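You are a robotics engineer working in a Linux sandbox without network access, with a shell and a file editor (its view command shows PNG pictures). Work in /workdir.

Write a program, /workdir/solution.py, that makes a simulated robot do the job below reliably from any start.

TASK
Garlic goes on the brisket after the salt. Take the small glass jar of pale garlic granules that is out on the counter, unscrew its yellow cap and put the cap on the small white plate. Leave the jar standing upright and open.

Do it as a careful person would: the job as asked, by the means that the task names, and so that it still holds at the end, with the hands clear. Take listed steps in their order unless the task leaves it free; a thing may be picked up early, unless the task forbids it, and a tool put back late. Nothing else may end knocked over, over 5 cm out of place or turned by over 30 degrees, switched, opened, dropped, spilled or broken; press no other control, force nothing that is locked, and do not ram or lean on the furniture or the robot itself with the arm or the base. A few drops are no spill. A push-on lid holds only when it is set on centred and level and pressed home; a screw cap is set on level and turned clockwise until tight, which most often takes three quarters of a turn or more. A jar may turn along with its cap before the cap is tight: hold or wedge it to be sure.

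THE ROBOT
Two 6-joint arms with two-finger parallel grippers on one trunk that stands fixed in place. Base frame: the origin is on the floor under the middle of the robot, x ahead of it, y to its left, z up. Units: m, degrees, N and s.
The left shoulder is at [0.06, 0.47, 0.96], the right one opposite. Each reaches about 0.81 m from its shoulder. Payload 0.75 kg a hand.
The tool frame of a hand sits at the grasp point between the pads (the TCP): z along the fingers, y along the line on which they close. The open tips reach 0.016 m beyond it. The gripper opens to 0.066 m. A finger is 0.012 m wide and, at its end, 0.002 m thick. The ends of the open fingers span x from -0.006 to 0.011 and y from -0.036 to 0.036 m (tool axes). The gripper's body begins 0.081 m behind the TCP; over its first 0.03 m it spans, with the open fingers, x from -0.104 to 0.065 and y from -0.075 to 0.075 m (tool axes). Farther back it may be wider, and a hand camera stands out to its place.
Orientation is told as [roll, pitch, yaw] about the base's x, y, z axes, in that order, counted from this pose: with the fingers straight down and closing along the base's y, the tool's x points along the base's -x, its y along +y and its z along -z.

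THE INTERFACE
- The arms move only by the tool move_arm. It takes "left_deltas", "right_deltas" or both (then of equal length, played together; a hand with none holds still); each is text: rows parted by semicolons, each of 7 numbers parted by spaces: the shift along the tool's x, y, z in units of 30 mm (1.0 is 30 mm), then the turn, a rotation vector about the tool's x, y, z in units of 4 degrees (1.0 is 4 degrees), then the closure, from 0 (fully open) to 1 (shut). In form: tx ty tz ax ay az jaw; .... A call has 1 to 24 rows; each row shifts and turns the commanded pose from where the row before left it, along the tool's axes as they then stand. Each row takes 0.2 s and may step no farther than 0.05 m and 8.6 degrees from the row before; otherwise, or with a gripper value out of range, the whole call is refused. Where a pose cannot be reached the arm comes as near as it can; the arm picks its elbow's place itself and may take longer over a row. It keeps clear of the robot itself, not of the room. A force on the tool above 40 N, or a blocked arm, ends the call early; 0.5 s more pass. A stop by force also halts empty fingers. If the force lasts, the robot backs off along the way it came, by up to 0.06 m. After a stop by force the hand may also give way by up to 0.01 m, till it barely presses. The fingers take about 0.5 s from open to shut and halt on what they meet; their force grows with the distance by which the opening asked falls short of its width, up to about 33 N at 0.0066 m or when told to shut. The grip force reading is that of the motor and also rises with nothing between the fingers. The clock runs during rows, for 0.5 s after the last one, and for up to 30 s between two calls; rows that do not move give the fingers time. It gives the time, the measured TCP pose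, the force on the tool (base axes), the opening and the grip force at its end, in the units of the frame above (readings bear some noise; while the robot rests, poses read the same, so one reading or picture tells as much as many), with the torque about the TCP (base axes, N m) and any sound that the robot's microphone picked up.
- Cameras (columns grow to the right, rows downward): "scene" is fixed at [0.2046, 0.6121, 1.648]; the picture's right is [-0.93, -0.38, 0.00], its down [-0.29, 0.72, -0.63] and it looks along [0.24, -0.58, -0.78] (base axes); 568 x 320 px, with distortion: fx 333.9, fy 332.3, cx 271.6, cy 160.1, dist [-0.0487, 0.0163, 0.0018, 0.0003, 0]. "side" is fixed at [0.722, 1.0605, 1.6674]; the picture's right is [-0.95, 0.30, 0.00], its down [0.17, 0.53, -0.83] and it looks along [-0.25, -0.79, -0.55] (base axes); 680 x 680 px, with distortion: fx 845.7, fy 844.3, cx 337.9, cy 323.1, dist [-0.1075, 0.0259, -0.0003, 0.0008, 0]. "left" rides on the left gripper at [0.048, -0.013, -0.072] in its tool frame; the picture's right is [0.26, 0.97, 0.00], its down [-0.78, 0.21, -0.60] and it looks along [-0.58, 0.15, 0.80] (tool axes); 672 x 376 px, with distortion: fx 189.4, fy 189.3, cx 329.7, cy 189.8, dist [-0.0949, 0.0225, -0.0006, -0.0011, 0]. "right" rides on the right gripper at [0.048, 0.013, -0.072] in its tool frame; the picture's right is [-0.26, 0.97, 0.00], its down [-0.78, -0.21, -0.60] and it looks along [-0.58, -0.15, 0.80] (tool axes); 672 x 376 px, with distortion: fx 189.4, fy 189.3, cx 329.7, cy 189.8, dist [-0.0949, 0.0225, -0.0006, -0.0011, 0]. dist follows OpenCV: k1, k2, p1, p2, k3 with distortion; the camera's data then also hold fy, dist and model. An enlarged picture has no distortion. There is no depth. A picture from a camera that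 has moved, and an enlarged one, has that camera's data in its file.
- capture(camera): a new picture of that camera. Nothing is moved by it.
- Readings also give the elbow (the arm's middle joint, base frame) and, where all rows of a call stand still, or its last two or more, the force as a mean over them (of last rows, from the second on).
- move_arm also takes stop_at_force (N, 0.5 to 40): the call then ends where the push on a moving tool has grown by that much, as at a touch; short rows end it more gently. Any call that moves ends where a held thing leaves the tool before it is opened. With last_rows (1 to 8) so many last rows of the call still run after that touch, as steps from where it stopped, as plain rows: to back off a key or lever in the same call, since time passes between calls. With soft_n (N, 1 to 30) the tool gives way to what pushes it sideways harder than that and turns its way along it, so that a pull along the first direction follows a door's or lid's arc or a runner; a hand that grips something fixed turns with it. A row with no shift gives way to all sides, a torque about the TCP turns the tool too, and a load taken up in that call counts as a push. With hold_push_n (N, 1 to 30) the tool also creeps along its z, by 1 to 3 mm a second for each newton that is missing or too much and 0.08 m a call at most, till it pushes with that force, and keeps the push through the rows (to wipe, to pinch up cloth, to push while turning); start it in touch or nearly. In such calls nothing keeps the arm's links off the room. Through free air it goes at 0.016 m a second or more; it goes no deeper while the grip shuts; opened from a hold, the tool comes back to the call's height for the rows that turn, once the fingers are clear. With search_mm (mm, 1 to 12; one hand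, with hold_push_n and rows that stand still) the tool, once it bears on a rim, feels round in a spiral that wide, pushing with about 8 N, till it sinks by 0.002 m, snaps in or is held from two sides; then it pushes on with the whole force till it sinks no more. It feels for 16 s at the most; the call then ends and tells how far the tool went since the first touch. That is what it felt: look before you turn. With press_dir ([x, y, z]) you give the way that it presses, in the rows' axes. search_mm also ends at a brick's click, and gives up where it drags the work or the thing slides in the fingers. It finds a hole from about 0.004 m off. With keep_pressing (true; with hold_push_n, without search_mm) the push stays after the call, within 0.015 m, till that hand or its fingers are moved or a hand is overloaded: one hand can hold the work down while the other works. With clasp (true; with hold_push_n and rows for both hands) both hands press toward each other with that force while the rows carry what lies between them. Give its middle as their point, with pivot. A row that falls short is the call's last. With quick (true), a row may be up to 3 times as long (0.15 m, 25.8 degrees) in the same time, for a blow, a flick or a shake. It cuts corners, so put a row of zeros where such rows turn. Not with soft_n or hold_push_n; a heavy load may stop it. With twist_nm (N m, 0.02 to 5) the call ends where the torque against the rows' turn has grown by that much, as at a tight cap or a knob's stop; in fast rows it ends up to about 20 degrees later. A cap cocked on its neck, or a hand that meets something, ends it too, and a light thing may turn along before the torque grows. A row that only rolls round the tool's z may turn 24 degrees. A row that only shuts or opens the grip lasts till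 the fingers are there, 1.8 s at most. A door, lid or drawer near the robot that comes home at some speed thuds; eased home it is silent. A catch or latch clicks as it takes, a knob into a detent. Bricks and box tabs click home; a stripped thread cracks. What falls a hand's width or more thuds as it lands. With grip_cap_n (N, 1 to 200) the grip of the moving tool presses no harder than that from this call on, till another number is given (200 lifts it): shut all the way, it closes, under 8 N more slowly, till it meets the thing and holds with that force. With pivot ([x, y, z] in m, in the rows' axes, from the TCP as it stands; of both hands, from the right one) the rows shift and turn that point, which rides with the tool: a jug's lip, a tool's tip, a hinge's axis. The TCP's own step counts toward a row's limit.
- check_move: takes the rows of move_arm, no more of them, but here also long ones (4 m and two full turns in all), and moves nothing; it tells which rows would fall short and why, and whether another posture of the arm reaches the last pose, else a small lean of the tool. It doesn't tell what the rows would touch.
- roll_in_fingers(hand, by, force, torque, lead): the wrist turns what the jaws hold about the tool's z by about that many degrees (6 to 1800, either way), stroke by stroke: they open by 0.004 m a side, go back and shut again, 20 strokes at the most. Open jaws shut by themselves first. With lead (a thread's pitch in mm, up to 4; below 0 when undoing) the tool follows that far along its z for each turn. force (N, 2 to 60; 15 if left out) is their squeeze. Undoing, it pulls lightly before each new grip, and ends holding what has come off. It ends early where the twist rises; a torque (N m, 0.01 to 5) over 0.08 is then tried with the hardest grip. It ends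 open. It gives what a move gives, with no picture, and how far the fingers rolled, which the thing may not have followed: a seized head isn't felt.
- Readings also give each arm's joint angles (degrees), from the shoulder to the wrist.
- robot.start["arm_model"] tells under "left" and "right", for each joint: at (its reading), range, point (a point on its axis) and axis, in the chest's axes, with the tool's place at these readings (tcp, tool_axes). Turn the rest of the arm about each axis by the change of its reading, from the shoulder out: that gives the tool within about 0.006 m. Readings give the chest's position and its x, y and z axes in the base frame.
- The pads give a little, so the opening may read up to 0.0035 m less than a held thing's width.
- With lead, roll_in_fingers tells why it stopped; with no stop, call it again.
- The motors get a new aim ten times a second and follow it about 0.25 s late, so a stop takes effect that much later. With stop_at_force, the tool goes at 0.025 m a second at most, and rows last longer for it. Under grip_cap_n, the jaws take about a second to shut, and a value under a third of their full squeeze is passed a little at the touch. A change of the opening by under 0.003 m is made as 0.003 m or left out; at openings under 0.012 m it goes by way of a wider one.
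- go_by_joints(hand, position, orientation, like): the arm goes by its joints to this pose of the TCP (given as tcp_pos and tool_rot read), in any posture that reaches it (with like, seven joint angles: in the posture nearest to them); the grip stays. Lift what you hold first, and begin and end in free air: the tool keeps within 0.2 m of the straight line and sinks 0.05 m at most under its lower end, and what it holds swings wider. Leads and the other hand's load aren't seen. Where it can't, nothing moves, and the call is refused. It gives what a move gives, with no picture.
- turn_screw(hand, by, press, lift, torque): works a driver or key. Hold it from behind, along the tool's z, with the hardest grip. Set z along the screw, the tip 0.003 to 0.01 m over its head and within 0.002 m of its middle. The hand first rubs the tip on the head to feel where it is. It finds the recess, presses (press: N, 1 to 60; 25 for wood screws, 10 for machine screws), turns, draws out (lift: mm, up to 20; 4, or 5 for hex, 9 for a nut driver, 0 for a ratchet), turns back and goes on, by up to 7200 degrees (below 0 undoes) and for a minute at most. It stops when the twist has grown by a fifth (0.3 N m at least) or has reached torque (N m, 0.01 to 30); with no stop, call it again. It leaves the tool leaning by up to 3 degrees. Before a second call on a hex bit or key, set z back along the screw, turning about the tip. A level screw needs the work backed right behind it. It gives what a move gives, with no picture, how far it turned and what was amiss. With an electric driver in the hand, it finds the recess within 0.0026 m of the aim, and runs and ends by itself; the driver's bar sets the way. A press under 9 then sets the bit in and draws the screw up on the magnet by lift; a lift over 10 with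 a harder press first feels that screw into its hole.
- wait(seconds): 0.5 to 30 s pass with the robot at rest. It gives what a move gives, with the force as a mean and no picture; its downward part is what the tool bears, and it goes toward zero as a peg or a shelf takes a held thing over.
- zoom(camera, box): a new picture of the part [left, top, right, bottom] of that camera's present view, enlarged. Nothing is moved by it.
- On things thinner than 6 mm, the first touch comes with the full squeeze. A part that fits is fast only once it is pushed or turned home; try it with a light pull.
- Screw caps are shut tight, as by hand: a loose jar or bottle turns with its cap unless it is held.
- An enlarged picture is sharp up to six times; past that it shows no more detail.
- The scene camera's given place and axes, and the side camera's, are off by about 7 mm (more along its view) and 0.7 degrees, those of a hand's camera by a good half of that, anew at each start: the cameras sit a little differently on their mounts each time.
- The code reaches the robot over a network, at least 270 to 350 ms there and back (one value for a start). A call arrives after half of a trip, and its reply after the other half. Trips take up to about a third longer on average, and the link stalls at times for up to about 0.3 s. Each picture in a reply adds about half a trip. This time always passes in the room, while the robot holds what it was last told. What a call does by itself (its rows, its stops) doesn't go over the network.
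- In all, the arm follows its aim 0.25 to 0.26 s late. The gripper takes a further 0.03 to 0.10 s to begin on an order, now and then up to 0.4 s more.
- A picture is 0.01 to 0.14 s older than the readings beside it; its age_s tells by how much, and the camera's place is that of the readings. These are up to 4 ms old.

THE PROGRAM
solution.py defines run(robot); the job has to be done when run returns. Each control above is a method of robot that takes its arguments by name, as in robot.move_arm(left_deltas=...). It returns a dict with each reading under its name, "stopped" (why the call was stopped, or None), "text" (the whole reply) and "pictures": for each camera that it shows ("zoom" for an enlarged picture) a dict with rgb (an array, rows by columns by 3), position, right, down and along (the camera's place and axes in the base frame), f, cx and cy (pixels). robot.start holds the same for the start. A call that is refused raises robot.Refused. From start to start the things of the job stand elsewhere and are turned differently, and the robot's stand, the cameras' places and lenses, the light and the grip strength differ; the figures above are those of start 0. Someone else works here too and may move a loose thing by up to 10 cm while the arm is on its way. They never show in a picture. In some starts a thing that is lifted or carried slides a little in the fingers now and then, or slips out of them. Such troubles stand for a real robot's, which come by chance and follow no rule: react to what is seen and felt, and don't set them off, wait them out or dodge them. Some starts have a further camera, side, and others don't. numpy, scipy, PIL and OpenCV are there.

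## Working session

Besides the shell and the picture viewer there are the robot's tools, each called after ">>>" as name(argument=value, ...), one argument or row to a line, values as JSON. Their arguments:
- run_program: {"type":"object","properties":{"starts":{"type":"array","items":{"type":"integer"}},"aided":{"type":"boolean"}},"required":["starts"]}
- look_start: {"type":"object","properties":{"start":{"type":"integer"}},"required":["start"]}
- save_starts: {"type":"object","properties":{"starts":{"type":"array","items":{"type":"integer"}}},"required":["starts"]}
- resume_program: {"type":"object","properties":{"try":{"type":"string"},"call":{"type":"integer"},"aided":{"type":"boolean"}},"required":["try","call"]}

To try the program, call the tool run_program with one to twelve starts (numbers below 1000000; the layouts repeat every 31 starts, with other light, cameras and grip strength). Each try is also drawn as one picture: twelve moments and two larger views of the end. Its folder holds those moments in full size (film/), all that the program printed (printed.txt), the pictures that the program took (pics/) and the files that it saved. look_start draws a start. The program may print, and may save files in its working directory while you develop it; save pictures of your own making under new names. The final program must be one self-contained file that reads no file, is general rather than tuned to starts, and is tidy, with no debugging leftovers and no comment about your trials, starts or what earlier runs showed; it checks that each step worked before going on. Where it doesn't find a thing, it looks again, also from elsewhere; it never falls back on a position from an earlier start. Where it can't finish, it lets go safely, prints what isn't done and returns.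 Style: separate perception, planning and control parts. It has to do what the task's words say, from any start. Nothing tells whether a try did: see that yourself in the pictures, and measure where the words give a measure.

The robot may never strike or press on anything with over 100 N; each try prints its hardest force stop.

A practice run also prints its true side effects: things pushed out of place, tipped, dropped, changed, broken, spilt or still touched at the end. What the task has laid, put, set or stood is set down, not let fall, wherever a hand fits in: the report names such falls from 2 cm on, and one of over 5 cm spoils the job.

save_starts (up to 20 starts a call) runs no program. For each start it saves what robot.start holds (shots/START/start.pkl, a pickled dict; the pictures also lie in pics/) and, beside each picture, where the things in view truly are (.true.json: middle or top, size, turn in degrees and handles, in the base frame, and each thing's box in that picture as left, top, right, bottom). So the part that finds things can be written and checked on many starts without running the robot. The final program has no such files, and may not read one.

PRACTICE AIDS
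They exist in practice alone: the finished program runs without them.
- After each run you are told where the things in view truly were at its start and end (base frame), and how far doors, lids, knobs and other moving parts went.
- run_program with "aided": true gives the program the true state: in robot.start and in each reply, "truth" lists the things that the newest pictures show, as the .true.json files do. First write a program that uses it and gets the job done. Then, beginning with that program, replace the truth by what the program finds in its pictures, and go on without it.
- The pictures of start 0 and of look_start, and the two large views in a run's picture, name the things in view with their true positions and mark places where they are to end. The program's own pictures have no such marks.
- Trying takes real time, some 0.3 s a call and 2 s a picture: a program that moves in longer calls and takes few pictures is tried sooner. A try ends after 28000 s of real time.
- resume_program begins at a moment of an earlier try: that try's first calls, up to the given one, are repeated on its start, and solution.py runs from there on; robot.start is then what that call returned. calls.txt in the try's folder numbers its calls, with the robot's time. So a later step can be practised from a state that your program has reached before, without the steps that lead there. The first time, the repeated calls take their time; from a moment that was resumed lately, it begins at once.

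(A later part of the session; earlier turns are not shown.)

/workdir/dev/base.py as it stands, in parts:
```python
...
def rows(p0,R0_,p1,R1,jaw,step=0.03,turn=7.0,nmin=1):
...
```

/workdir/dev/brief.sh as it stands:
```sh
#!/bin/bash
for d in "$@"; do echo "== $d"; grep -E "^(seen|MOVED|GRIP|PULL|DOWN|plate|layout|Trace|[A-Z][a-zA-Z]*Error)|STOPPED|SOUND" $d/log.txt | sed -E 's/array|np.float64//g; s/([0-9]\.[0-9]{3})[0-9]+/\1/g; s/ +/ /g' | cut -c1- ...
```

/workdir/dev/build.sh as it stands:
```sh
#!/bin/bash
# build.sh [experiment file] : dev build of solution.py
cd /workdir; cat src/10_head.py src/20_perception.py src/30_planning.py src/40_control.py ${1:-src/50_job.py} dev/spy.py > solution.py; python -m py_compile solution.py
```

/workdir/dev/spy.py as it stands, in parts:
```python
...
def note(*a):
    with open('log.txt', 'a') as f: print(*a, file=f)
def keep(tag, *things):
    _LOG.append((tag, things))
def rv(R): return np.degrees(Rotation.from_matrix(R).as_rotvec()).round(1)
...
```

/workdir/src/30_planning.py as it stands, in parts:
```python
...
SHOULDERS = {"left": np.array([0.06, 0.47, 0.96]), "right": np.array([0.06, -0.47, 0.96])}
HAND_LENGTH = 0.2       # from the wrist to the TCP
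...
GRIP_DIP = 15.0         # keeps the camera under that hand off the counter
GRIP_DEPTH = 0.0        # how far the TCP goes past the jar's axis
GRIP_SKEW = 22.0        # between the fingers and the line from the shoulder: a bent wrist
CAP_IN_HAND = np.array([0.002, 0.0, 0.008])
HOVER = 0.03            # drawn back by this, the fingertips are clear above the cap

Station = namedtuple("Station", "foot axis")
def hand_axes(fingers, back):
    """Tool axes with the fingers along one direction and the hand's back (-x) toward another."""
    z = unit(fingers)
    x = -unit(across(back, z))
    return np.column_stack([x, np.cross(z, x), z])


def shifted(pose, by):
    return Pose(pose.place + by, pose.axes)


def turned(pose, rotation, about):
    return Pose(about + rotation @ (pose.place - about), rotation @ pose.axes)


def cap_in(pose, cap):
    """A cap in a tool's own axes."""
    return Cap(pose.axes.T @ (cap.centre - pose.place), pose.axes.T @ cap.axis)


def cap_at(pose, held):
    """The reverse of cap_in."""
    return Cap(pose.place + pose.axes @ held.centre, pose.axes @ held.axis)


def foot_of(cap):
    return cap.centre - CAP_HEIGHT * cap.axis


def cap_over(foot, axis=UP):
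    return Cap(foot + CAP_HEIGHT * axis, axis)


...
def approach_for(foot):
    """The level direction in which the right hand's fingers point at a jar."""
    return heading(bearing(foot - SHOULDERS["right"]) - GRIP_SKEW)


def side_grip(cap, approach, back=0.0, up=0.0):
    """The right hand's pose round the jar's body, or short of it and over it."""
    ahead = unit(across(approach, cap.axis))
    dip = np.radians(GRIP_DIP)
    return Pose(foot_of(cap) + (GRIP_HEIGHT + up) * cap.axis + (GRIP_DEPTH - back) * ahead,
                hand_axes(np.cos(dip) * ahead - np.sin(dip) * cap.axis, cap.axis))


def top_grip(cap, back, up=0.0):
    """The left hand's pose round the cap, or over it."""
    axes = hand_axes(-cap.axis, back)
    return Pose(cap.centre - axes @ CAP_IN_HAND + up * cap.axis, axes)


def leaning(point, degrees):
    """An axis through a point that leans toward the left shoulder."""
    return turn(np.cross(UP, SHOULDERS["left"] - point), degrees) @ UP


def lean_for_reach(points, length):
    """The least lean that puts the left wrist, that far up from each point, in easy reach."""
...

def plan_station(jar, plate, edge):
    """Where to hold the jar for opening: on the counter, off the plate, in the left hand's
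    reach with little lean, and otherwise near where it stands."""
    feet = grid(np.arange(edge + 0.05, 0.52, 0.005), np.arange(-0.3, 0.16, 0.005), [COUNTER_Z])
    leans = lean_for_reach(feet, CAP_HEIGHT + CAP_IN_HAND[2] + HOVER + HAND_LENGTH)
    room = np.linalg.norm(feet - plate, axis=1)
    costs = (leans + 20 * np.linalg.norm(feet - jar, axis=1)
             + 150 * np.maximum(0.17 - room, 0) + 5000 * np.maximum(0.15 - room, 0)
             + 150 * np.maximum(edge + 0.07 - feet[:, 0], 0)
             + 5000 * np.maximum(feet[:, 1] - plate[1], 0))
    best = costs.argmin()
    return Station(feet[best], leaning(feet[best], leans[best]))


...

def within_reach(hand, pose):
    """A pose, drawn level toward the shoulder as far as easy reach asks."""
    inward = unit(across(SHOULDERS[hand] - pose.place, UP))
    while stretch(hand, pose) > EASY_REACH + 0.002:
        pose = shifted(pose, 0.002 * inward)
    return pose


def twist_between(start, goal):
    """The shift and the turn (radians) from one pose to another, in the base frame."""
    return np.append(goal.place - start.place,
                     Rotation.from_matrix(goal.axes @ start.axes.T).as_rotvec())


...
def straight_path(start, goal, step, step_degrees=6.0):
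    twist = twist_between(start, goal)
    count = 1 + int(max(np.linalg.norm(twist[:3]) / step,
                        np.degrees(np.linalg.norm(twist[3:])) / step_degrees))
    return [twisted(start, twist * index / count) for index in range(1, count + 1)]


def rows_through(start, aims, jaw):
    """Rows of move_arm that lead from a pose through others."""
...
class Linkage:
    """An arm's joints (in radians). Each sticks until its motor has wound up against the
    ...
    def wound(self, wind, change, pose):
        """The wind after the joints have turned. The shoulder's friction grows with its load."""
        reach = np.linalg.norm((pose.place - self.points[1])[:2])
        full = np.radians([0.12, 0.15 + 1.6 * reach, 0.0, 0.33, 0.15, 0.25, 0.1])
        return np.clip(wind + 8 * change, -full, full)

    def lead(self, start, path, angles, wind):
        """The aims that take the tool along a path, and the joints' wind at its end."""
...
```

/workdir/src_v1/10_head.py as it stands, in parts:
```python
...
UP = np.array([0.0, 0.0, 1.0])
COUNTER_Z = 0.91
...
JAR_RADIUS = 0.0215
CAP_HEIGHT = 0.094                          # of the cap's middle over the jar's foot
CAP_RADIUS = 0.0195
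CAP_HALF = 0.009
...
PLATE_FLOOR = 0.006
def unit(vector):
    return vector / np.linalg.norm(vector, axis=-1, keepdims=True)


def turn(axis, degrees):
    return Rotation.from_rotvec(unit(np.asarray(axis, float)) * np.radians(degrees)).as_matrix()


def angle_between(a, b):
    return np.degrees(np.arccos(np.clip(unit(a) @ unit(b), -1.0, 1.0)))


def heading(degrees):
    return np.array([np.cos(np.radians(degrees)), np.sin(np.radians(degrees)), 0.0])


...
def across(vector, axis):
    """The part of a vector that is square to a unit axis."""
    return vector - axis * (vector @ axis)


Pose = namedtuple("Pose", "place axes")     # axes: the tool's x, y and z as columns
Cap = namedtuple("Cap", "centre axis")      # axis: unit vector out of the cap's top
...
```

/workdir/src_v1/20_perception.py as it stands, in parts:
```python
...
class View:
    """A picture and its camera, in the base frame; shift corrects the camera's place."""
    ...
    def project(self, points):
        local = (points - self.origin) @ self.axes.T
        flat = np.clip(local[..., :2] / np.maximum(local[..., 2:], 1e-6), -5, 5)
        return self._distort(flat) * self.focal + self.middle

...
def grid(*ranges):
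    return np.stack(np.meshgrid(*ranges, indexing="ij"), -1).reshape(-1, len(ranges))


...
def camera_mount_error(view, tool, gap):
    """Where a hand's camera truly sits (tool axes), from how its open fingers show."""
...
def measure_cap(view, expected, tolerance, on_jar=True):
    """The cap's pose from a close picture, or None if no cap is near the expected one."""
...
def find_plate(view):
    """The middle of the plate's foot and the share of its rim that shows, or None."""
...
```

View /workdir/runs/012_start4/film.png

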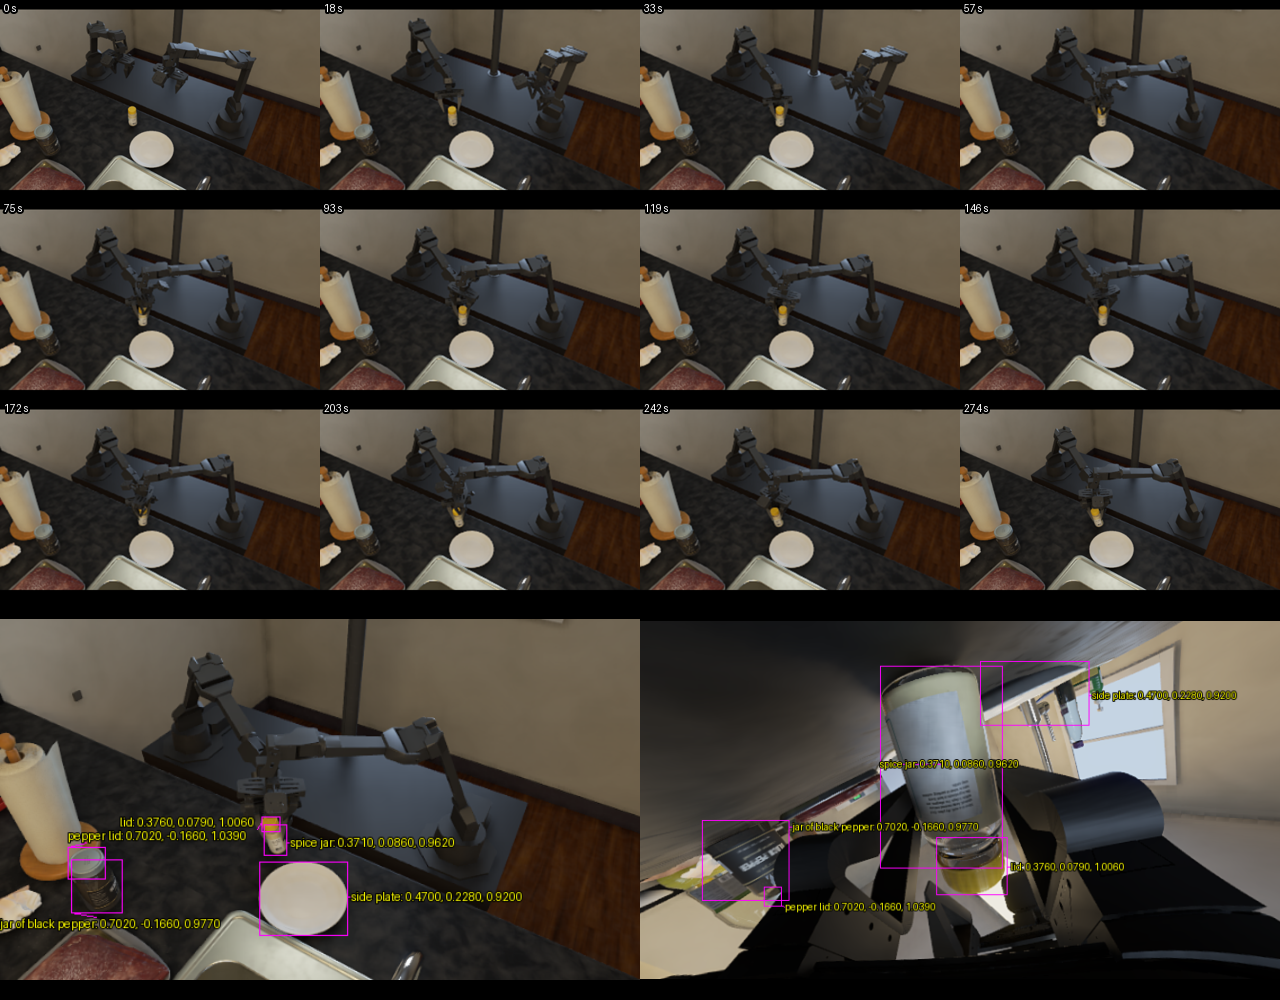

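```bash
cd /workdir && python - <<'E'
p=open('src/30_planning.py').read()
p=p.replace('GRIP_DEPTH = 0.0        # how far the TCP goes past the jar\'s axis','GRIP_SHORT = 0.003      # how far that TCP stays short of the jar\'s axis')
p=p.replace('(GRIP_DEPTH - back) * ahead','-(GRIP_SHORT + back) * ahead').replace('cap.axis + -(GRIP','cap.axis - (GRIP')
p=p.replace('CAP_IN_HAND = np.array([0.002, 0.0, 0.008])','CAP_IN_HAND = np.array([0.003, 0.0, 0.01])')
p=p.replace('HOVER = 0.03 ','HOVER = 0.028')
i=p.index('def plan_station'); j=p.index('def within_reach')
p=p[:i]+'''def distance_to_paths(point, start, ends):
    """How near the straight ways from one start to many ends come to a point."""
    ways = ends - start
    shares = np.clip(ways @ (point - start) / np.maximum((ways ** 2).sum(1), 1e-9), 0, 1)
    return np.linalg.norm(start + shares[:, None] * ways - point, axis=1)


def plan_station(jar, plate, edge):
    """Where to hold the jar for opening: on the counter, off the plate and on the jar's side
    of it, in the left hand's reach with little lean, and otherwise near where it stands."""
    feet = grid(np.arange(edge + 0.05, 0.56, 0.005), np.arange(-0.3, 0.16, 0.005), [COUNTER_Z])
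    leans = lean_for_reach(feet, CAP_HEIGHT + CAP_IN_HAND[2] + HOVER + HAND_LENGTH)
    room = np.linalg.norm(feet - plate, axis=1)
    passing = min(0.14, np.linalg.norm(jar - plate) - 0.002)
    costs = (leans + 20 * np.linalg.norm(feet - jar, axis=1)
             + 150 * np.maximum(0.17 - room, 0) + 5000 * np.maximum(0.15 - room, 0)
             + 5000 * np.maximum(passing - distance_to_paths(plate, jar, feet), 0)
             + 150 * np.maximum(edge + 0.07 - feet[:, 0], 0)
             + 5000 * np.maximum(feet[:, 1] - plate[1], 0))
    best = costs.argmin()
    return Station(feet[best], leaning(feet[best], leans[best]))


def rim_drop(radius, axis):
    """How far the rim of a tilted disc hangs below its middle."""
    return radius * np.linalg.norm(axis[:2])


def ground_under(cap):
    """The point under a jar's foot that is level with its lowest rim."""
    return foot_of(cap) - rim_drop(JAR_RADIUS, cap.axis) * UP


def carrying_pose(held, ground, axis, up):
    """The right hand's pose that holds the jar in it over a point, along an axis."""
    axes = hand_axes(axis, -approach_for(ground)) @ hand_axes(held.axis, [0, 0, -1]).T
    return Pose(ground + (rim_drop(JAR_RADIUS, axis) + up) * UP - axes @ foot_of(held), axes)


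def sits_well(held):
    """Whether the jar is where it belongs in the right hand; else the hands could meet."""
    jar = cap_over(np.zeros(3))
    ideal = cap_in(side_grip(jar, heading(0)), jar)
    slide = held.centre - ideal.centre
    return (abs(slide @ ideal.axis) < 0.006 and np.linalg.norm(slide) < 0.012
            and angle_between(held.axis, ideal.axis) < 10)


def low_grip(ground, swing, up):
    """The left hand's pose for a cap on or over a point, leaning as far as reach asks. At
    no swing the hand's back faces away from the shoulder."""
    lean = lean_for_reach(ground, CAP_HALF + CAP_IN_HAND[2] + HOVER + HAND_LENGTH)[0]
    axis = leaning(ground, lean)
    back = turn(UP, swing) @ across(ground - SHOULDERS["left"], UP)
    return top_grip(Cap(ground + (CAP_HALF + up) * UP, axis), back)


def viewing_pose(ground, swing, up):
    """The left hand's pose from which its camera looks at a point past the fingers."""
    pose = low_grip(ground, swing, up)
    return within_reach("left", shifted(pose, 0.5 * up * across(pose.axes[:, 0], UP)))


def spot_on(plate):
    """Where the cap goes: the plate's middle, or a little nearer if that is far to reach."""
    way = across(plate - SHOULDERS["left"], UP)
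    nearer = np.clip(np.linalg.norm(way) - 0.52, 0.0, 0.02)
    return plate + PLATE_FLOOR * UP - nearer * unit(way)


'''+p[j:]
p=p.replace("    z = unit(fingers)\n    x = -unit(across(back, z))","    z = unit(fingers)\n    x = -unit(across(np.asarray(back, float), z))")
open('src/30_planning.py','w').write(p)
E
cat > src/40_control.py <<'E'


# ------------------------------------------------------------------------------------
# Control
# ------------------------------------------------------------------------------------

OPEN, AJAR, SHUT = 0.0, 0.18, 1.0
PRESS_WIND = np.radians([0.0, 0.4, 0.0, 0.0, 0.0, 0.0, 0.0])    # added by bearing down


class Setback(Exception):
    """A step didn't work; the text tells what was noticed."""


class Rig:
    """The robot and its newest readings."""

    def __init__(self, robot):
        self.robot, self.reply = robot, robot.start
        self.fixed_cameras = [name for name in ("scene", "side") if name in robot.start["pictures"]]

    def ask(self, control, **arguments):
        try:
            return getattr(self.robot, control)(**arguments)
        except self.robot.Refused as refusal:
            raise Setback(f"{control} was refused: {refusal}") from refusal

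    def move_arm(self, **arguments):
        self.reply = self.ask("move_arm", **arguments)
        return self.reply["stopped"]

    def picture(self, camera):
        return self.ask("capture", camera=camera)["pictures"][camera]


class Arm:
    """One arm with its gripper and camera."""

    def __init__(self, rig, name):
        self.rig, self.name, self.jaw = rig, name, OPEN
        self.linkage = Linkage(rig.reply["arm_model"][name], np.array(rig.reply["chest position"]))
        self.wind = np.zeros(7)
        self.first_view, self.first_pose = View(rig.reply["pictures"][name]), self.pose
        self.mount_error = camera_mount_error(self.first_view, self.pose, self.gap)

    @property
    def pose(self):
        angles = self.rig.reply[self.name + "_tool_rot"]
        return Pose(np.array(self.rig.reply[self.name + "_tcp_pos"], float),
                    Rotation.from_euler("xyz", angles, degrees=True).as_matrix() * [-1, 1, -1])

    @property
    def angles(self):
        return np.radians(self.rig.reply[self.name + "_joint angles"])

    @property
    def gap(self):
        return self.rig.reply[self.name + "_finger_gap"]

    def holds(self, radius=None):
        """Whether the fingers are shut on something, or on something of that radius."""
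        if radius is None:
            return self.jaw == SHUT and self.gap > 0.008
        return self.jaw == SHUT and abs(self.gap - 2 * radius + 0.002) < 0.0035

    def play(self, rows, **options):
        """Runs rows of move_arm; tells why they were stopped, if they were."""
        for first in range(0, len(rows), 24):
            text = "; ".join(" ".join(f"{value:.4f}" for value in row)
                             for row in rows[first:first + 24])
            stopped = self.rig.move_arm(**{self.name + "_deltas": text}, **options)
            if stopped:
                self.wind = np.zeros(7)
                return stopped
        return None

    def move(self, goal, step=0.03):
        """One straight move; tells why it was stopped, if it was."""
        start = self.pose
        path = straight_path(start, goal, step)
        aims, self.wind = self.linkage.lead(start, path, self.angles, self.wind)
        stopped = self.play(rows_through(start, aims, self.jaw))
        note('MV', self.name, 'way', ((goal.place - start.place) * 1000).round(), 'err', ((self.pose.place - goal.place) * 1000).round(1), rv(self.pose.axes @ goal.axes.T))  #DBG
        return stopped

    def shift(self, by, step=0.03):
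        return self.move(shifted(self.pose, by), step)

    def miss(self, goal):
        """How far off a pose the tool is; three degrees count as much as five millimetres."""
        shift, spin = np.linalg.norm(twist_between(self.pose, goal).reshape(2, 3), axis=1)
        return max(shift, 0.1 * spin)

    def settle(self, goal, within, step=0.03):
        """Moves to a pose and makes up for what is left. A hand that is held up on the way
        takes its push back."""
        push = np.zeros(3)
        for attempt in range(4):
            if self.miss(goal) < within:
                return
            stopped = self.move(goal, step)
            push = np.zeros(3) if stopped else push + goal.place - self.pose.place
            if attempt and self.miss(goal) > max(within, 0.012):
                self.shift(-push)
                raise Setback(f"the {self.name} hand was held up")

    def set_jaw(self, jaw):
        self.jaw = jaw
        self.play([[0, 0, 0, 0, 0, 0, jaw]] * 2)

    def touch_down(self):
        """Lowers what the hand holds till it rests on something."""
        for _ in range(6):
            height, angles = self.pose.place[2], self.angles
            stopped = self.play([[0, 0, 0, 0, 0, 0, self.jaw]] * 10, hold_push_n=2,
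                                press_dir=(self.pose.axes.T @ -UP).tolist())
            self.wind = self.linkage.wound(self.wind, self.angles - angles, self.pose)
            if not stopped and height - self.pose.place[2] < 0.002:
                self.wind = self.wind + PRESS_WIND
                return
        raise Setback(f"the {self.name} hand felt nothing to rest on")

    def release(self, jaw):
        """Eases off what the hand bears down on and opens the fingers."""
        self.shift(0.002 * UP)
        self.set_jaw(jaw)

    def view(self):
        return View(self.rig.picture(self.name), self.pose.axes @ self.mount_error)

    def close_view(self, point, radius):
        """An enlarged view of what lies within a radius of a point."""
        local = self.pose.axes.T @ (point - self.pose.place)
        point = self.first_pose.place + self.first_pose.axes @ (local - self.mount_error)
        view = self.first_view
        half = view.focal[0] * radius / np.linalg.norm(point - view.origin)
        half = np.clip(half, 45, view.size.min() / 2 - 1)
        middle = np.clip(view.project(point), half, view.size - half)
        box = [int(value) for value in (*(middle - half), *(middle + half))]
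        picture = self.rig.ask("zoom", camera=self.name, box=box)["pictures"]["zoom"]
        return View(picture, self.pose.axes @ self.mount_error)

    def find_cap(self, expected, tolerance, on_jar=True):
        """The cap as this hand's camera places it, or None."""
        close = self.close_view(expected.centre - 0.03 * on_jar * expected.axis, 0.08)
        cap = measure_cap(close, expected, tolerance, on_jar)
        keep('hold' if self.name == 'right' else 'top', close, expected, cap, self.pose)  #DBG
        cap = cap or measure_cap(self.view(), expected, tolerance, on_jar)
        note('seen', self.name, cap and (((cap.centre - expected.centre) * 1000).round(1), np.degrees(cap.axis[:2]).round(1), (cap_in(self.pose, cap).centre * 1000).round(1)))  #DBG
        return cap

    def follow_cap(self, expected, tolerance, on_jar=True):
        """As find_cap, where the step can't go on without it."""
        cap = self.find_cap(expected, tolerance, on_jar)
        if cap is None:
            raise Setback(f"the {self.name} hand's camera lost the cap")
        return cap
E
cat > src/50_job.py <<'E'


# ------------------------------------------------------------------------------------
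# The job
# ------------------------------------------------------------------------------------

# Places from which the left hand's camera overlooks the counter, and the way it faces.
LOOKOUTS = (((0.30, 0.42, 1.17), -45), ((0.32, 0.22, 1.19), -40), ((0.30, 0.60, 1.17), -60))
# The right hand's way to the jar: how far short of the grip and how far over it.
APPROACH_STAGES = ((0.13, 0.09), (0.08, 0.02), (0.04, 0.0), (0.0, 0.0))
PASSING_HEIGHT = 1.10   # with its TCP this high, the right hand passes over the jar
CARRY_HEIGHT = 0.012    # just clear of the counter, so that the jar has no way to fall
STROKE = 64.0           # a wider swing of the left hand would meet the right one
THREAD = 270.0          # a cap takes at least this much turning
PLATE_SWING = 40.0      # turns the left hand's back away from the jar
ROUNDS = 10


class Job:
    def __init__(self, robot):
        self.rig = Rig(robot)
        self.holder, self.opener = Arm(self.rig, "right"), Arm(self.rig, "left")
        self.held = None            # the jar's cap, or its place, in the holder's axes
        self.upright = UP           # the true vertical in the holder's readings
        self.jar = None             # where the holder has left the jar
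        self.plate = None
        self.turned = 0.0
        self.jar_open = False
        self.cap_in_hand = False
        self.cap_laid = False

    # Looking

    def park_opener(self, lookout=0):
        place, facing = LOOKOUTS[lookout]
        self.opener.settle(Pose(np.array(place), hand_axes(-UP, heading(facing))), 0.02)

    def search(self, find, what):
        """What the cameras find: the fixed ones, else the hands', else from another lookout."""
        for lookout in range(len(LOOKOUTS)):
            self.park_opener(lookout)
            fixed = (View(self.rig.picture(name)) for name in self.rig.fixed_cameras)
            for views in (fixed, (arm.view() for arm in (self.opener, self.holder))):
                found = [result for result in map(find, views) if result is not None]
                if found:
                    self.park_opener()
                    return found
        raise Setback(f"{what} could not be found")

    def read_layout(self):
        return max(self.search(read_counter, "jar or plate"), key=lambda layout: layout.clarity)

    # The jar

    def jar_in_hand(self):
        return cap_at(self.holder.pose, self.held)

    def take_jar(self):
        arm = self.holder
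        cap = cap_over(self.search(find_jar, "the jar")[0], self.upright)
        ahead, axes_seen = approach_for(cap.centre), [self.upright]
        first = side_grip(cap, ahead, *APPROACH_STAGES[0])
        if arm.pose.axes[2, 2] < -0.8:
            arm.move(within_reach("right", Pose(first.place + 0.07 * UP, hand_axes(-UP, ahead))))
        arm.settle(shifted(first, 0.04 * UP), 0.01)
        for back, up in APPROACH_STAGES:
            arm.settle(side_grip(cap, ahead, back, up), 0.004 + 0.04 * back, 0.012 + 0.1 * back)
            seen = arm.follow_cap(cap, 0.018 + 0.3 * back)
            axes_seen.append(seen.axis)
            cap = Cap(seen.centre, unit(np.median(axes_seen, axis=0)))
        arm.settle(side_grip(cap, ahead), 0.003, 0.01)
        self.held, self.upright = cap_in(arm.pose, cap), cap.axis
        arm.set_jaw(SHUT)
        self.check_grip()

    def check_grip(self):
        arm = self.holder
        if not arm.holds():
            raise Setback("the jar is not in the fingers")
        self.held = cap_in(arm.pose, arm.follow_cap(self.jar_in_hand(), 0.07))
        if not (arm.holds(JAR_RADIUS) and sits_well(self.held)):
            raise Setback("the jar has slid in the fingers")

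    def bring_jar(self):
        """Carries the jar to where the left hand can open it, and leans it toward that hand."""
        arm, layout = self.holder, self.read_layout()
        offset = ground_under(self.jar_in_hand()) - layout.jar
        self.plate = layout.plate + across(offset, UP)
        station = plan_station(layout.jar, layout.plate, layout.edge)
        note('layout', layout, 'station', station, 'offset', offset)  #DBG
        if np.linalg.norm(station.foot - layout.jar) > 0.015:
            arm.settle(shifted(arm.pose, CARRY_HEIGHT * UP), 0.005)
            self.check_grip()
            goal = carrying_pose(self.held, station.foot + offset, self.upright, CARRY_HEIGHT)
            arm.move(goal, 0.01)
            self.check_grip()
            arm.touch_down()
        if angle_between(station.axis, UP) > 3:
            self.rest_jar(station.axis)
        self.check_grip()

    def rest_jar(self, axis):
        """Turns the jar, about its foot, to lie along an axis and rests it on the counter."""
        self.holder.move(carrying_pose(self.held, ground_under(self.jar_in_hand()), axis, 0.003))
        self.holder.touch_down()

    def leave_jar(self):
        """Stands the jar upright if it is held, and draws the right hand back and up."""
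        arm = self.holder
        if arm.holds():
            self.rest_jar(self.upright)
            self.jar = self.jar_in_hand()
            arm.release(OPEN)
        else:
            arm.set_jaw(OPEN)
        start = arm.pose
        if start.place[2] < COUNTER_Z + CAP_HEIGHT + 0.04 and self.held is not None:
            away = -unit(across(start.axes[:, 2], UP))
            for back in (0.02, 0.05):
                arm.move(shifted(start, back * away + 0.2 * back * UP), 0.01)
            if self.turned:
                self.jar_open = arm.find_cap(cap_at(start, self.held), 0.04) is None
            arm.shift(0.04 * away + 0.03 * UP)
        self.held = None
        arm.shift(max(PASSING_HEIGHT - arm.pose.place[2], 0.0) * UP)

    # The cap

    def unscrew(self):
        arm = self.opener
        cap, back = self.jar_in_hand(), -self.holder.pose.axes[:, 2]
        inward = unit(across(SHOULDERS["left"] - cap.centre, UP))
        arm.settle(shifted(top_grip(cap, back, HOVER + 0.05), 0.08 * inward), 0.01)
        first = arm.follow_cap(cap, 0.08)
        arm.settle(top_grip(first, back, HOVER + 0.005), 0.005)
        cap = arm.follow_cap(first, 0.03)
        axis = unit(first.axis + cap.axis)
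        back = turn(axis, -STROKE / 2) @ back
        for _ in range(9):
            arm.set_jaw(AJAR)
            arm.settle(top_grip(Cap(cap.centre, axis), back), 0.005, 0.01)
            cap = arm.follow_cap(Cap(cap.centre, axis), 0.02)
            arm.settle(top_grip(Cap(cap.centre, axis), back), 0.003, 0.01)
            self.stroke()
            if self.turned > THREAD and self.cap_lifts(axis):
                return
        raise Setback("the cap does not come off")

    def stroke(self):
        """Grips the cap and turns it counter-clockwise."""
        arm = self.opener
        arm.set_jaw(SHUT)
        note('GRIP', arm.gap, self.holder.gap, self.holder.pose.place)  #DBG
        if not arm.holds(CAP_RADIUS):
            raise Setback("the fingers missed the cap")
        start = arm.pose
        middle, axis = start.place + start.axes @ CAP_IN_HAND, -start.axes[:, 2]
        stopped = arm.move(shifted(turned(start, turn(axis, STROKE), middle), 0.001 * axis))
        self.turned += angle_between(start.axes[:, 0], arm.pose.axes[:, 0])
        if stopped or not (arm.holds(CAP_RADIUS) and self.holder.holds(JAR_RADIUS)):
            raise Setback(f"a stroke went wrong ({stopped or 'a grip was lost'})")

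    def cap_lifts(self, axis):
        """Pulls lightly on the cap; if it comes, lifts it clear of the jar's neck."""
        arm = self.opener

        def apart():
            return (arm.pose.place - self.holder.pose.place) @ axis

        before = apart()
        for _ in range(2):
            stopped = arm.shift(0.008 * axis)
            note('PULL', apart() - before, self.holder.pose.place, arm.gap)  #DBG
            if stopped or not arm.holds():
                break
            if apart() - before > 0.006:
                arm.settle(shifted(arm.pose, (HOVER + before - apart()) * axis), 0.005, 0.01)
                self.cap_in_hand = True
                return True
        return False

    def check_cap(self):
        if not self.opener.holds():
            self.cap_in_hand = False
            raise Setback("the cap has slipped out of the fingers")

    def carry_cap(self, goal, within, step=0.03):
        self.opener.move(goal, step)
        self.check_cap()
        self.opener.settle(goal, within, step)
        self.check_cap()

    def sight_plate(self):
        """Updates the plate's place; tells whether the left hand's own camera saw it."""
        view = self.opener.view()
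        found = find_plate(view)
        keep('plate', view, self.plate, found, self.opener.pose)  #DBG
        note('plate', self.plate, found, self.opener.gap)  #DBG
        if found is not None:
            self.plate = found[0]
        return found is not None

    def lay_cap(self):
        arm = self.opener
        inward = unit(across(SHOULDERS["left"] - arm.pose.place, UP))
        self.carry_cap(shifted(arm.pose, 0.05 * inward + 0.01 * UP), 0.02)
        for up in (0.1, 0.05, 0.05, 0.05):
            plate = self.plate
            goal = viewing_pose(spot_on(plate), PLATE_SWING, up)
            self.carry_cap(goal, 0.01)
            if not self.sight_plate():
                self.plate = max(self.search(find_plate, "the plate"), key=lambda found: found[1])[0]
            elif up < 0.1 and np.linalg.norm(self.plate - plate) < 0.03:
                break
        else:
            raise Setback("the plate could not be made out")
        self.carry_cap(low_grip(spot_on(self.plate), PLATE_SWING, 0.02), 0.005, 0.015)
        arm.touch_down()
        note('DOWN', arm.pose.place, arm.gap)  #DBG
        self.check_cap()
        self.cap_in_hand = False
        arm.release(AJAR)

    def withdraw_opener(self):
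        """Opens the left hand and draws it back along its fingers, then toward its shoulder."""
        arm = self.opener
        arm.set_jaw(AJAR)
        if arm.pose.place[2] < COUNTER_Z + CAP_HEIGHT + 0.06:
            arm.move(within_reach("left", shifted(arm.pose, -HOVER * arm.pose.axes[:, 2])), 0.01)
            inward = unit(across(SHOULDERS["left"] - arm.pose.place, UP))
            arm.move(within_reach("left", shifted(arm.pose, 0.07 * inward + 0.06 * UP)))
        arm.set_jaw(OPEN)

    def cap_is_on_plate(self):
        arm = self.opener
        for _ in range(2):
            arm.settle(viewing_pose(spot_on(self.plate), PLATE_SWING, 0.12), 0.02)
            if self.sight_plate():
                cap = arm.find_cap(Cap(spot_on(self.plate) + CAP_HALF * UP, UP), 0.08, False)
                note('FINAL', cap and cap.centre - self.plate)  #DBG
                return cap is not None and np.linalg.norm((cap.centre - self.plate)[:2]) < 0.06
            self.plate = max(self.search(find_plate, "the plate"), key=lambda found: found[1])[0]
        raise Setback("the plate could not be made out")

    def fetch_cap(self):
        raise Setback("the cap is not on the plate")

    # The whole

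    def advance(self):
        """Does the next part of the job; tells whether all is done."""
        if not (self.jar_open or self.cap_in_hand):
            self.take_jar()
            self.bring_jar()
            self.unscrew()
        elif not self.cap_in_hand:
            if self.cap_is_on_plate():
                return True
            self.fetch_cap()
        self.lay_cap()
        return False

    def clear_hands(self):
        if not self.cap_in_hand:
            self.withdraw_opener()
        if self.held is not None or self.holder.pose.place[2] < PASSING_HEIGHT - 0.02:
            self.leave_jar()


def run(robot):
    job = Job(robot)
    for _ in range(ROUNDS):
        try:
            if job.advance():
                job.park_opener()
                print("Done: the jar stands open and its cap lies on the plate.")
                return
        except Setback as setback:
            print("Setback:", setback)
            note('SETBACK', setback)  #DBG
        job.clear_hands()
    print("Not done")
E
sed -i 's/(seen|MOVED|/(seen|SETBACK|FINAL|MOVED|/' dev/brief.sh; dev/build.sh
```

```text
(no output)
```

>>> run_program(
  starts=[29,14,15,16],
  aided=true,
)

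```text
start 29: the program ran to its end; ended at 254 s after 168 calls; force stops 2, the hardest at 40 N; side effects: none; picture: runs/013_start29/film.png
truly, at the start (base frame, m): spice jar middle [0.413, -0.207, 0.96], turned -154.0 degrees; side plate middle [0.364, -0.001, 0.92], turned 89.0 degrees; paper towel on the roll middle [0.639, -0.483, 1.067], its own corners [[0.706, -0.499, 0.93], [0.707, -0.498, 1.201], [0.648, -0.415, 1.204], [0.653, -0.414, 0.933]], 3% lying open; lid middle [0.413, -0.207, 1.004], turned -154.0 degrees; roll of paper towels middle [0.658, -0.47, 1.069], turned -90.0 degrees; paper towel on the roll middle [0.658, -0.443, 1.066], its own corners [[0.583, -0.479, 0.93], [0.563, -0.458, 1.2], [0.707, -0.498, 1.201], [0.707, -0.499, 0.93]], 5% lying open; cap of the dish soap middle [0.622, 0.58, 1.117], turned 80.0 degrees; wooden towel holder middle [0.658, -0.47, 1.089], turned -65.0 degrees; bottle of dish soap middle [0.622, 0.58, 1.017], turned 80.0 degrees; tap lever middle [0.64, 0.48, 0.98], turned to -0.0 degrees (shut 0.0, open 40.0); pepper lid middle [0.702, -0.266, 1.039], turned -125.0 degrees; jar of black pepper middle [0.702, -0.266, 0.977], turned -125.0 degrees; mixer tap spout middle [0.718, 0.42, 1.181], turned to 0.0 degrees (shut 0.0, open 60.0)
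truly, at the end (base frame, m): spice jar middle [0.532, 0.007, 0.96], turned -143.0 degrees; side plate middle [0.358, 0.013, 0.92], turned 112.0 degrees; lid middle [0.351, 0.027, 0.925], turned -68.0 degrees; pepper lid middle [0.702, -0.266, 1.039], turned -125.0 degrees; cap of the dish soap middle [0.622, 0.58, 1.117], turned 80.0 degrees; jar of black pepper middle [0.702, -0.266, 0.977], turned -125.0 degrees; tap lever middle [0.64, 0.48, 0.98], turned to -0.0 degrees (shut 0.0, open 40.0); bottle of dish soap middle [0.622, 0.58, 1.017], turned 80.0 degrees; mixer tap spout middle [0.718, 0.42, 1.181], turned to 0.0 degrees (shut 0.0, open 60.0)
truly, parts that move: tap lever turns from 0 (shut) to 40 (open) degrees: -0 at the start, -0 to -0 on the way, -0 at the end; mixer tap spout turns from 0 (shut) to 60 (open) degrees: 0 at the start, 0 to 0 on the way, 0 at the end
Setback: the left hand was held up
Setback: the left hand was held up
Setback: the left hand was held up
Setback: the left hand was held up
Setback: the left hand was held up
Setback: the left hand was held up
Setback: the left hand was held up
Setback: the left hand was held up
Done: the jar stands open and its cap lies on the plate.

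start 14: the program ran to its end; ended at 155 s after 93 calls; force stops 0; side effects: none; picture: runs/013_start14/film.png
truly, at the start (base frame, m): spice jar middle [0.469, -0.038, 0.96], turned -71.0 degrees; side plate middle [0.439, 0.18, 0.92], turned -97.0 degrees; lid middle [0.469, -0.038, 1.004], turned -71.0 degrees; pepper lid middle [0.702, -0.266, 1.039], turned -125.0 degrees; jar of black pepper middle [0.702, -0.266, 0.977], turned -125.0 degrees; paper towel on the roll middle [0.658, -0.443, 1.066], its own corners [[0.583, -0.479, 0.93], [0.563, -0.458, 1.2], [0.707, -0.498, 1.201], [0.707, -0.499, 0.93]], 5% lying open
truly, at the end (base frame, m): spice jar middle [0.36, 0.048, 0.96], turned -55.0 degrees; side plate middle [0.439, 0.18, 0.92], turned -97.0 degrees; lid middle [0.439, 0.176, 0.925], turned 17.0 degrees; cap of the dish soap middle [0.622, 0.58, 1.117], turned 80.0 degrees; tap lever middle [0.64, 0.48, 0.98], turned to -0.0 degrees (shut 0.0, open 40.0); bottle of dish soap middle [0.622, 0.58, 1.017], turned 80.0 degrees; mixer tap spout middle [0.718, 0.42, 1.181], turned to 0.0 degrees (shut 0.0, open 60.0)
truly, parts that move: tap lever turns from 0 (shut) to 40 (open) degrees: -0 at the start, -0 to -0 on the way, -0 at the end; mixer tap spout turns from 0 (shut) to 60 (open) degrees: 0 at the start, 0 to 0 on the way, 0 at the end
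Done: the jar stands open and its cap lies on the plate.

start 15: the program ran to its end; ended at 176 s after 109 calls; force stops 0; side effects: none; picture: runs/013_start15/film.png
truly, at the start (base frame, m): spice jar middle [0.512, -0.065, 0.96], turned 125.0 degrees; side plate middle [0.403, 0.202, 0.92], turned -168.0 degrees; lid middle [0.512, -0.065, 1.004], turned 125.0 degrees
truly, at the end (base frame, m): spice jar middle [0.37, 0.06, 0.96], turned 142.0 degrees; side plate middle [0.403, 0.202, 0.92], turned -168.0 degrees; lid middle [0.404, 0.203, 0.925], turned -156.0 degrees; cap of the dish soap middle [0.622, 0.68, 1.117], turned 80.0 degrees; tap lever middle [0.64, 0.58, 0.98], turned to -0.0 degrees (shut 0.0, open 40.0); mixer tap spout middle [0.718, 0.52, 1.181], turned to 0.0 degrees (shut 0.0, open 60.0); pepper lid middle [0.702, -0.166, 1.039], turned -125.0 degrees
truly, parts that move: tap lever turns from 0 (shut) to 40 (open) degrees: -0 at the start, -0 to -0 on the way, -0 at the end; mixer tap spout turns from 0 (shut) to 60 (open) degrees: 0 at the start, 0 to 0 on the way, 0 at the end
Setback: the jar has slid in the fingers
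Done: the jar stands open and its cap lies on the plate.

start 16: the program ran to its end; ended at 152 s after 94 calls; force stops 0; side effects: none; picture: runs/013_start16/film.png
truly, at the start (base frame, m): spice jar middle [0.406, -0.143, 0.96], turned -76.0 degrees; side plate middle [0.414, 0.224, 0.92], turned -23.0 degrees; lid middle [0.406, -0.143, 1.004], turned -76.0 degrees; cap of the dish soap middle [0.622, 0.58, 1.117], turned 80.0 degrees; bottle of dish soap middle [0.622, 0.58, 1.017], turned 80.0 degrees; tap lever middle [0.64, 0.48, 0.98], turned to -0.0 degrees (shut 0.0, open 40.0); mixer tap spout middle [0.718, 0.42, 1.181], turned to 0.0 degrees (shut 0.0, open 60.0); sponge middle [0.62, 0.7, 0.927]; paper towel on the roll middle [0.639, -0.483, 1.067], its own corners [[0.706, -0.499, 0.93], [0.707, -0.498, 1.201], [0.648, -0.415, 1.204], [0.653, -0.414, 0.933]], 3% lying open; paper towel on the roll middle [0.658, -0.443, 1.066], its own corners [[0.583, -0.479, 0.93], [0.563, -0.458, 1.2], [0.707, -0.498, 1.201], [0.707, -0.499, 0.93]], 5% lying open; roll of paper towels middle [0.658, -0.47, 1.069], turned -90.0 degrees; pepper lid middle [0.702, -0.266, 1.039], turned -125.0 degrees; wooden towel holder middle [0.658, -0.47, 1.089], turned -65.0 degrees; jar of black pepper middle [0.702, -0.266, 0.977], turned -125.0 degrees
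truly, at the end (base frame, m): spice jar middle [0.359, 0.071, 0.96], turned -58.0 degrees; side plate middle [0.414, 0.224, 0.92], turned -23.0 degrees; lid middle [0.431, 0.238, 0.925], turned 19.0 degrees; cap of the dish soap middle [0.622, 0.58, 1.117], turned 80.0 degrees; tap lever middle [0.64, 0.48, 0.98], turned to -0.0 degrees (shut 0.0, open 40.0); bottle of dish soap middle [0.622, 0.58, 1.017], turned 80.0 degrees; mixer tap spout middle [0.718, 0.42, 1.181], turned to 0.0 degrees (shut 0.0, open 60.0)
truly, parts that move: tap lever turns from 0 (shut) to 40 (open) degrees: -0 at the start, -0 to -0 on the way, -0 at the end; mixer tap spout turns from 0 (shut) to 60 (open) degrees: 0 at the start, 0 to 0 on the way, 0 at the end
Done: the jar stands open and its cap lies on the plate.
```

```bash
cd /workdir && W=200 dev/brief.sh runs/013_start29 runs/013_start15; grep -B12 -m1 SETBACK runs/013_start29/log.txt | sed -E 's/ +/ /g' | cut -c1-250
```

```text
== runs/013_start29
seen right (([-13.5, -11.1, -4.4]), ([ 0.7, -2.1]), ([ 23.4, -9. , 126.9]))
seen right (([ 1.9, -4.6, -0.6]), ([ 1.4, -2. ]), ([-39.2, -5.7, 75.9]))
seen right (([ 0.6, -1.1, 0.3]), ([ 1.2, -2.3]), ([-51.6, 1.2, 31.8]))
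seen right (([-0.1, 0.8, 0.2]), ([ 1. , -2.3]), ([-40.6, -0.3, -7.9]))
seen right (([-0.9, 0.4, -0.1]), ([ 0.9, -2.3]), ([-40.3, 0.2, -8.6]))
layout Layout(jar=([ 0.422, -0.196, 0.91 ]), plate=([0.372, 0.011, 0.91 ]), edge=(0.296), clarity=np.float32(0.915)) station Station(foot=([0.536, 0.01 , 0.91 ]), axis=([-0.315, 0.304, 0.898])) offset
seen right (([-0.1, -0.2, 0.1]), ([ 1.4, -2.1]), ([-40.4, 0.1, -8.7]))
seen right (([-0.6, -0.3, -2.2]), ([ 0.4, -1.6]), ([-38. , 0.1, -8.7]))
seen right (([ 0.1, -0.5, 0.3]), ([-19. , 17.2]), ([-38.1, -0.5, -8.9]))
seen left (([ 0.5, 10.8, 4.7]), ([-20.1, 18.1]), ([ 32.1, 64.4, 111. ]))
seen left (([ 0.5, -1.2, -0.2]), ([-19.9, 18.7]), ([ 5.2, -1.8, 43.9]))
seen left (([ 0.5, -1. , -0.1]), ([-20.1, 18.3]), ([2.9, 2.4, 9.6]))
GRIP 0.037 0.041 [0.507 0.021 0.97 ]
seen left (([-1. , 1.6, -1.3]), ([-19.6, 18.2]), ([-0.8, -0.2, 10.6]))
GRIP 0.037 0.041 [0.507 0.021 0.969]
seen left (([-0.6, 0.1, 0.5]), ([-19.8, 17.9]), ([ 2.6, -2.5, 9.1]))
GRIP 0.037 0.041 [0.508 0.021 0.969]
seen left (([ 0.3, -0.5, 0.7]), ([-19.9, 17.9]), ([ 2.2, -0.5, 8.5]))
GRIP 0.037 0.041 [0.508 0.021 0.969]
seen left (([-0.8, 1. , 1. ]), ([-19.8, 17.8]), ([ 1.4, -2.4, 7.4]))
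GRIP 0.037 0.041 [0.507 0.021 0.969]
PULL 0.002 [0.508 0.021 0.969] 0.037
PULL 0.011 [0.508 0.021 0.969] 0.037
plate [ 0.359 -0.000 0.91 ] (([0.366, 0.014, 0.91 ]), np.float32(0.396)) 0.037
plate [0.366 0.014 0.91 ] (([0.366, 0.014, 0.91 ]), np.float32(0.337)) 0.037
SETBACK the left hand was held up
seen right None
plate [0.366 0.014 0.91 ] (([0.357, 0.014, 0.91 ]), np.float32(0.672)) 0.037
plate [0.357 0.014 0.91 ] (([0.36 , 0.014, 0.91 ]), np.float32(0.584)) 0.037
SETBACK the left hand was held up
plate [0.36 0.014 0.91 ] (([0.357, 0.014, 0.91 ]), np.float32(0.652)) 0.037
plate [0.357 0.014 0.91 ] (([0.36 , 0.014, 0.91 ]), np.float32(0.587)) 0.037
SETBACK the left hand was held up
plate [0.36 0.014 0.91 ] (([0.357, 0.014, 0.91 ]), np.float32(0.656)) 0.037
plate [0.357 0.014 0.91 ] (([0.36 , 0.014, 0.91 ]), np.float32(0.585)) 0.037
SETBACK the left hand was held up
plate [0.36 0.014 0.91 ] (([0.357, 0.014, 0.91 ]), np.float32(0.658)) 0.037
plate [0.357 0.014 0.91 ] (([0.36 , 0.014, 0.91 ]), np.float32(0.604)) 0.037
SETBACK the left hand was held up
plate [0.36 0.014 0.91 ] (([0.357, 0.014, 0.91 ]), np.float32(0.658)) 0.037
plate [0.357 0.014 0.91 ] (([0.36 , 0.014, 0.91 ]), np.float32(0.591)) 0.037
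SETBACK the left hand was held up
plate [0.36 0.014 0.91 ] (([0.357, 0.014, 0.91 ]), np.float32(0.654)) 0.037
plate [0.357 0.014 0.91 ] (([0.36 , 0.014, 0.91 ]), np.float32(0.587)) 0.037
 l [0.283, 0.049, 0.989] [3.1, 3.4, -16.8] F[-8.7, 16.9, -3.7] T[0.28, 0.3, 0.03] gap 0.037 30.3 q[62, 28, 0, 64, 0, 93, 45] STOPPED stopped in row 3 (left hand): the force on the tool passed its limi
SETBACK the left hand was held up
plate [0.36 0.014 0.91 ] (([0.357, 0.014, 0.91 ]), np.float32(0.641)) 0.037
 l [0.321, 0.040, 1.037] [1.1, 1.2, -15.2] F[6.9, -12.1, 9.3] T[-0.08, 0.03, 0.12] gap 0.037 31.0 q[59, 33, 0, 45, 0, 103, 43] STOPPED stopped in row 2 (left hand): the force on the tool passed its li
SETBACK the left hand was held up
plate [0.357 0.014 0.91 ] (([0.357, 0.014, 0.91 ]), np.float32(0.655)) 0.037
plate [0.357 0.014 0.91 ] (([0.36 , 0.014, 0.91 ]), np.float32(0.633)) 0.037
DOWN [0.351 0.027 0.936] 0.037
plate [0.36 0.014 0.91 ] (([0.357, 0.014, 0.91 ]), np.float32(0.803)) 0.066
seen left (([ 4.9, -1.9, 1. ]), ([ 2.6, -0.3]), ([-66.2, -2.4, 135.7]))
FINAL [-0.006 0.014 0.016 ]
== runs/013_start15
seen right (([-11. , 19.2, 1.6]), ([-0.2, -0.9]), ([ 14.8, 22.2, 138.7]))
seen right (([ 0.5, -0.8, -3.3]), ([ 0.8, -0.5]), ([-40.9, -1.1, 75. ]))
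seen right (([ 0.9, -0.8, -0.8]), ([ 1.1, -0.7]), ([-50.1, -1.4, 31.8]))
seen right (([ 0.9, -0.4, 0.6]), ([ 0.6, -0.9]), ([-40.5, -0.3, -7.7]))
seen right (([-0.6, -0.6, 0.6]), ([ 0.8, -0.9]), ([-40.8, -0.7, -8.6]))
layout Layout(jar=([ 0.513, -0.076, 0.91 ]), plate=([0.408, 0.197, 0.91 ]), edge=(0.292), clarity=np.float32(0.915)) station Station(foot=([0.362, 0.035, 0.91 ]), axis=([-0.049, 0.071, 0.996])) offset
seen right (([ 0. , -0.4, 0.9]), ([ 1.3, -0.7]), ([-41.6, -1.1, -9. ]))
seen right (([ 0.4, 3.7, -14.3]), ([-2.5, 1.3]), ([-28.4, 1.6, -2.9]))
SETBACK the jar has slid in the fingers
seen right (([-8.2, 17.9, 0.3]), ([-0.7, -1.9]), ([ 11.5, 18.3, 145.8]))
seen right (([7.2, 1.3, 2.4]), ([11.2, 5.3]), ([-48.9, -1.3, 80.3]))
seen right (([-9.6, -6.3, -5.6]), ([ 1.4, -0. ]), ([-40.5, 1.5, 20.9]))
seen right (([ 0.2, -0.5, -0.1]), ([ 1. , -0.3]), ([-40.4, -2.6, -7.8]))
seen right (([-1.6, 1.2, 0. ]), ([ 1. , -0.2]), ([-40.2, -0.7, -8.3]))
layout Layout(jar=([0.370, 0.048, 0.91 ]), plate=([0.408, 0.197, 0.91 ]), edge=(0.294), clarity=np.float32(0.916)) station Station(foot=([0.364, 0.05 , 0.91 ]), axis=([-0.030, 0.042, 0.998])) offset [
seen right (([ 0.1, 0.3, -0.2]), ([ 1. , -0.2]), ([-40. , -0.5, -7.9]))
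seen left (([14.3, 7.4, 2. ]), ([-1.9, 2.2]), ([18.7, 82.5, 75.6]))
seen left (([-1.8, -5. , 2.7]), ([ 1. , -0.5]), ([-0.4, 0.8, 37.7]))
seen left (([ 0.3, -1.5, -0.3]), ([ 0.4, -2.2]), ([ 4.7, 3.5, 10.7]))
GRIP 0.038 0.041 [0.360 0.059 0.960]
seen left (([ 1.8, -0.5, 0.8]), ([ 0.5, -1.9]), ([ 4.7, -0.3, 8.2]))
GRIP 0.037 0.041 [0.361 0.059 0.960]
seen left (([ 0.3, -0.3, 0.5]), ([ 0.1, -2. ]), ([ 3.1, -0.6, 7.7]))
GRIP 0.038 0.041 [0.362 0.059 0.960]
seen left (([ 1.7, -0.3, 1.2]), ([ 1.8, -2.1]), ([ 5.3, -1.9, 8.9]))
GRIP 0.038 0.041 [0.363 0.058 0.96 ]
seen left (([ 0.7, -0.3, 0.4]), ([ 0.8, -1.8]), ([ 4. , -0.8, 7.6]))
GRIP 0.038 0.041 [0.363 0.058 0.960]
PULL 0.007 [0.363 0.057 0.96 ] 0.038
plate [0.397 0.208 0.91 ] (([0.396, 0.212, 0.91 ]), np.float32(0.684)) 0.038
plate [0.396 0.212 0.91 ] (([0.399, 0.209, 0.91 ]), np.float32(0.659)) 0.037
DOWN [0.405 0.206 0.936] 0.037
seen right None
plate [0.399 0.209 0.91 ] (([0.396, 0.212, 0.91 ]), np.float32(0.782)) 0.065
seen left (([ 3.8, 1.8, -1.5]), ([4. , 0.2]), ([-57.1, 6. , 131.6]))
FINAL [0.003 0.001 0.013]
#67 move_arm {'left_deltas': 3} t=124.1
 l [0.335, 0.0362, 0.9785] [0.1, 0.2, -16.0] F[-11.7, 16.1, -2.9] T[0.17, 0.13, 0.06] gap 0.0372 30.7 q[58, 33, 0, 57, 0, 90, 42]
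MV left way [ 26. -7. -29.] err [-22.7 6.4 23.5] [0.2 0.2 0.1]
#68 move_arm {'left_deltas': 3} t=125.2
 l [0.3353, 0.036, 0.9783] [0.1, 0.2, -16.0] F[-10.8, 15.8, -2.7] T[0.18, 0.12, 0.05] gap 0.0372 30.6 q[58, 33, 0, 56, 0, 90, 42]
MV left way [ 23. -6. -23.] err [-22.4 6.2 23.3] [0.2 0.2 0.1]
#69 move_arm {'left_deltas': 3} t=126.3
 l [0.3355, 0.0359, 0.9781] [0.1, 0.2, -16.0] F[-10.0, 14.8, -2.4] T[0.19, 0.11, 0.05] gap 0.0372 30.9 q[58, 34, 0, 56, 0, 90, 42]
MV left way [ 22. -6. -23.] err [-22.2 6.1 23.1] [0.2 0.2 0.1]
#70 move_arm {'left_deltas': 3} t=127.7
 l [0.2915, 0.0477, 1.0204] [0.4, 0.6, -16.0] F[12.1, -19.0, 3.9] T[-0.28, -0.29, -0.02] gap 0.0372 30.6 q[61, 26, 0, 61, 0, 94, 45]
MV left way [-45. 12. 46.] err [ 0.7 -0.6 -4.1] [ 0.4 0.3 -0. ]
SETBACK the left hand was held up
```

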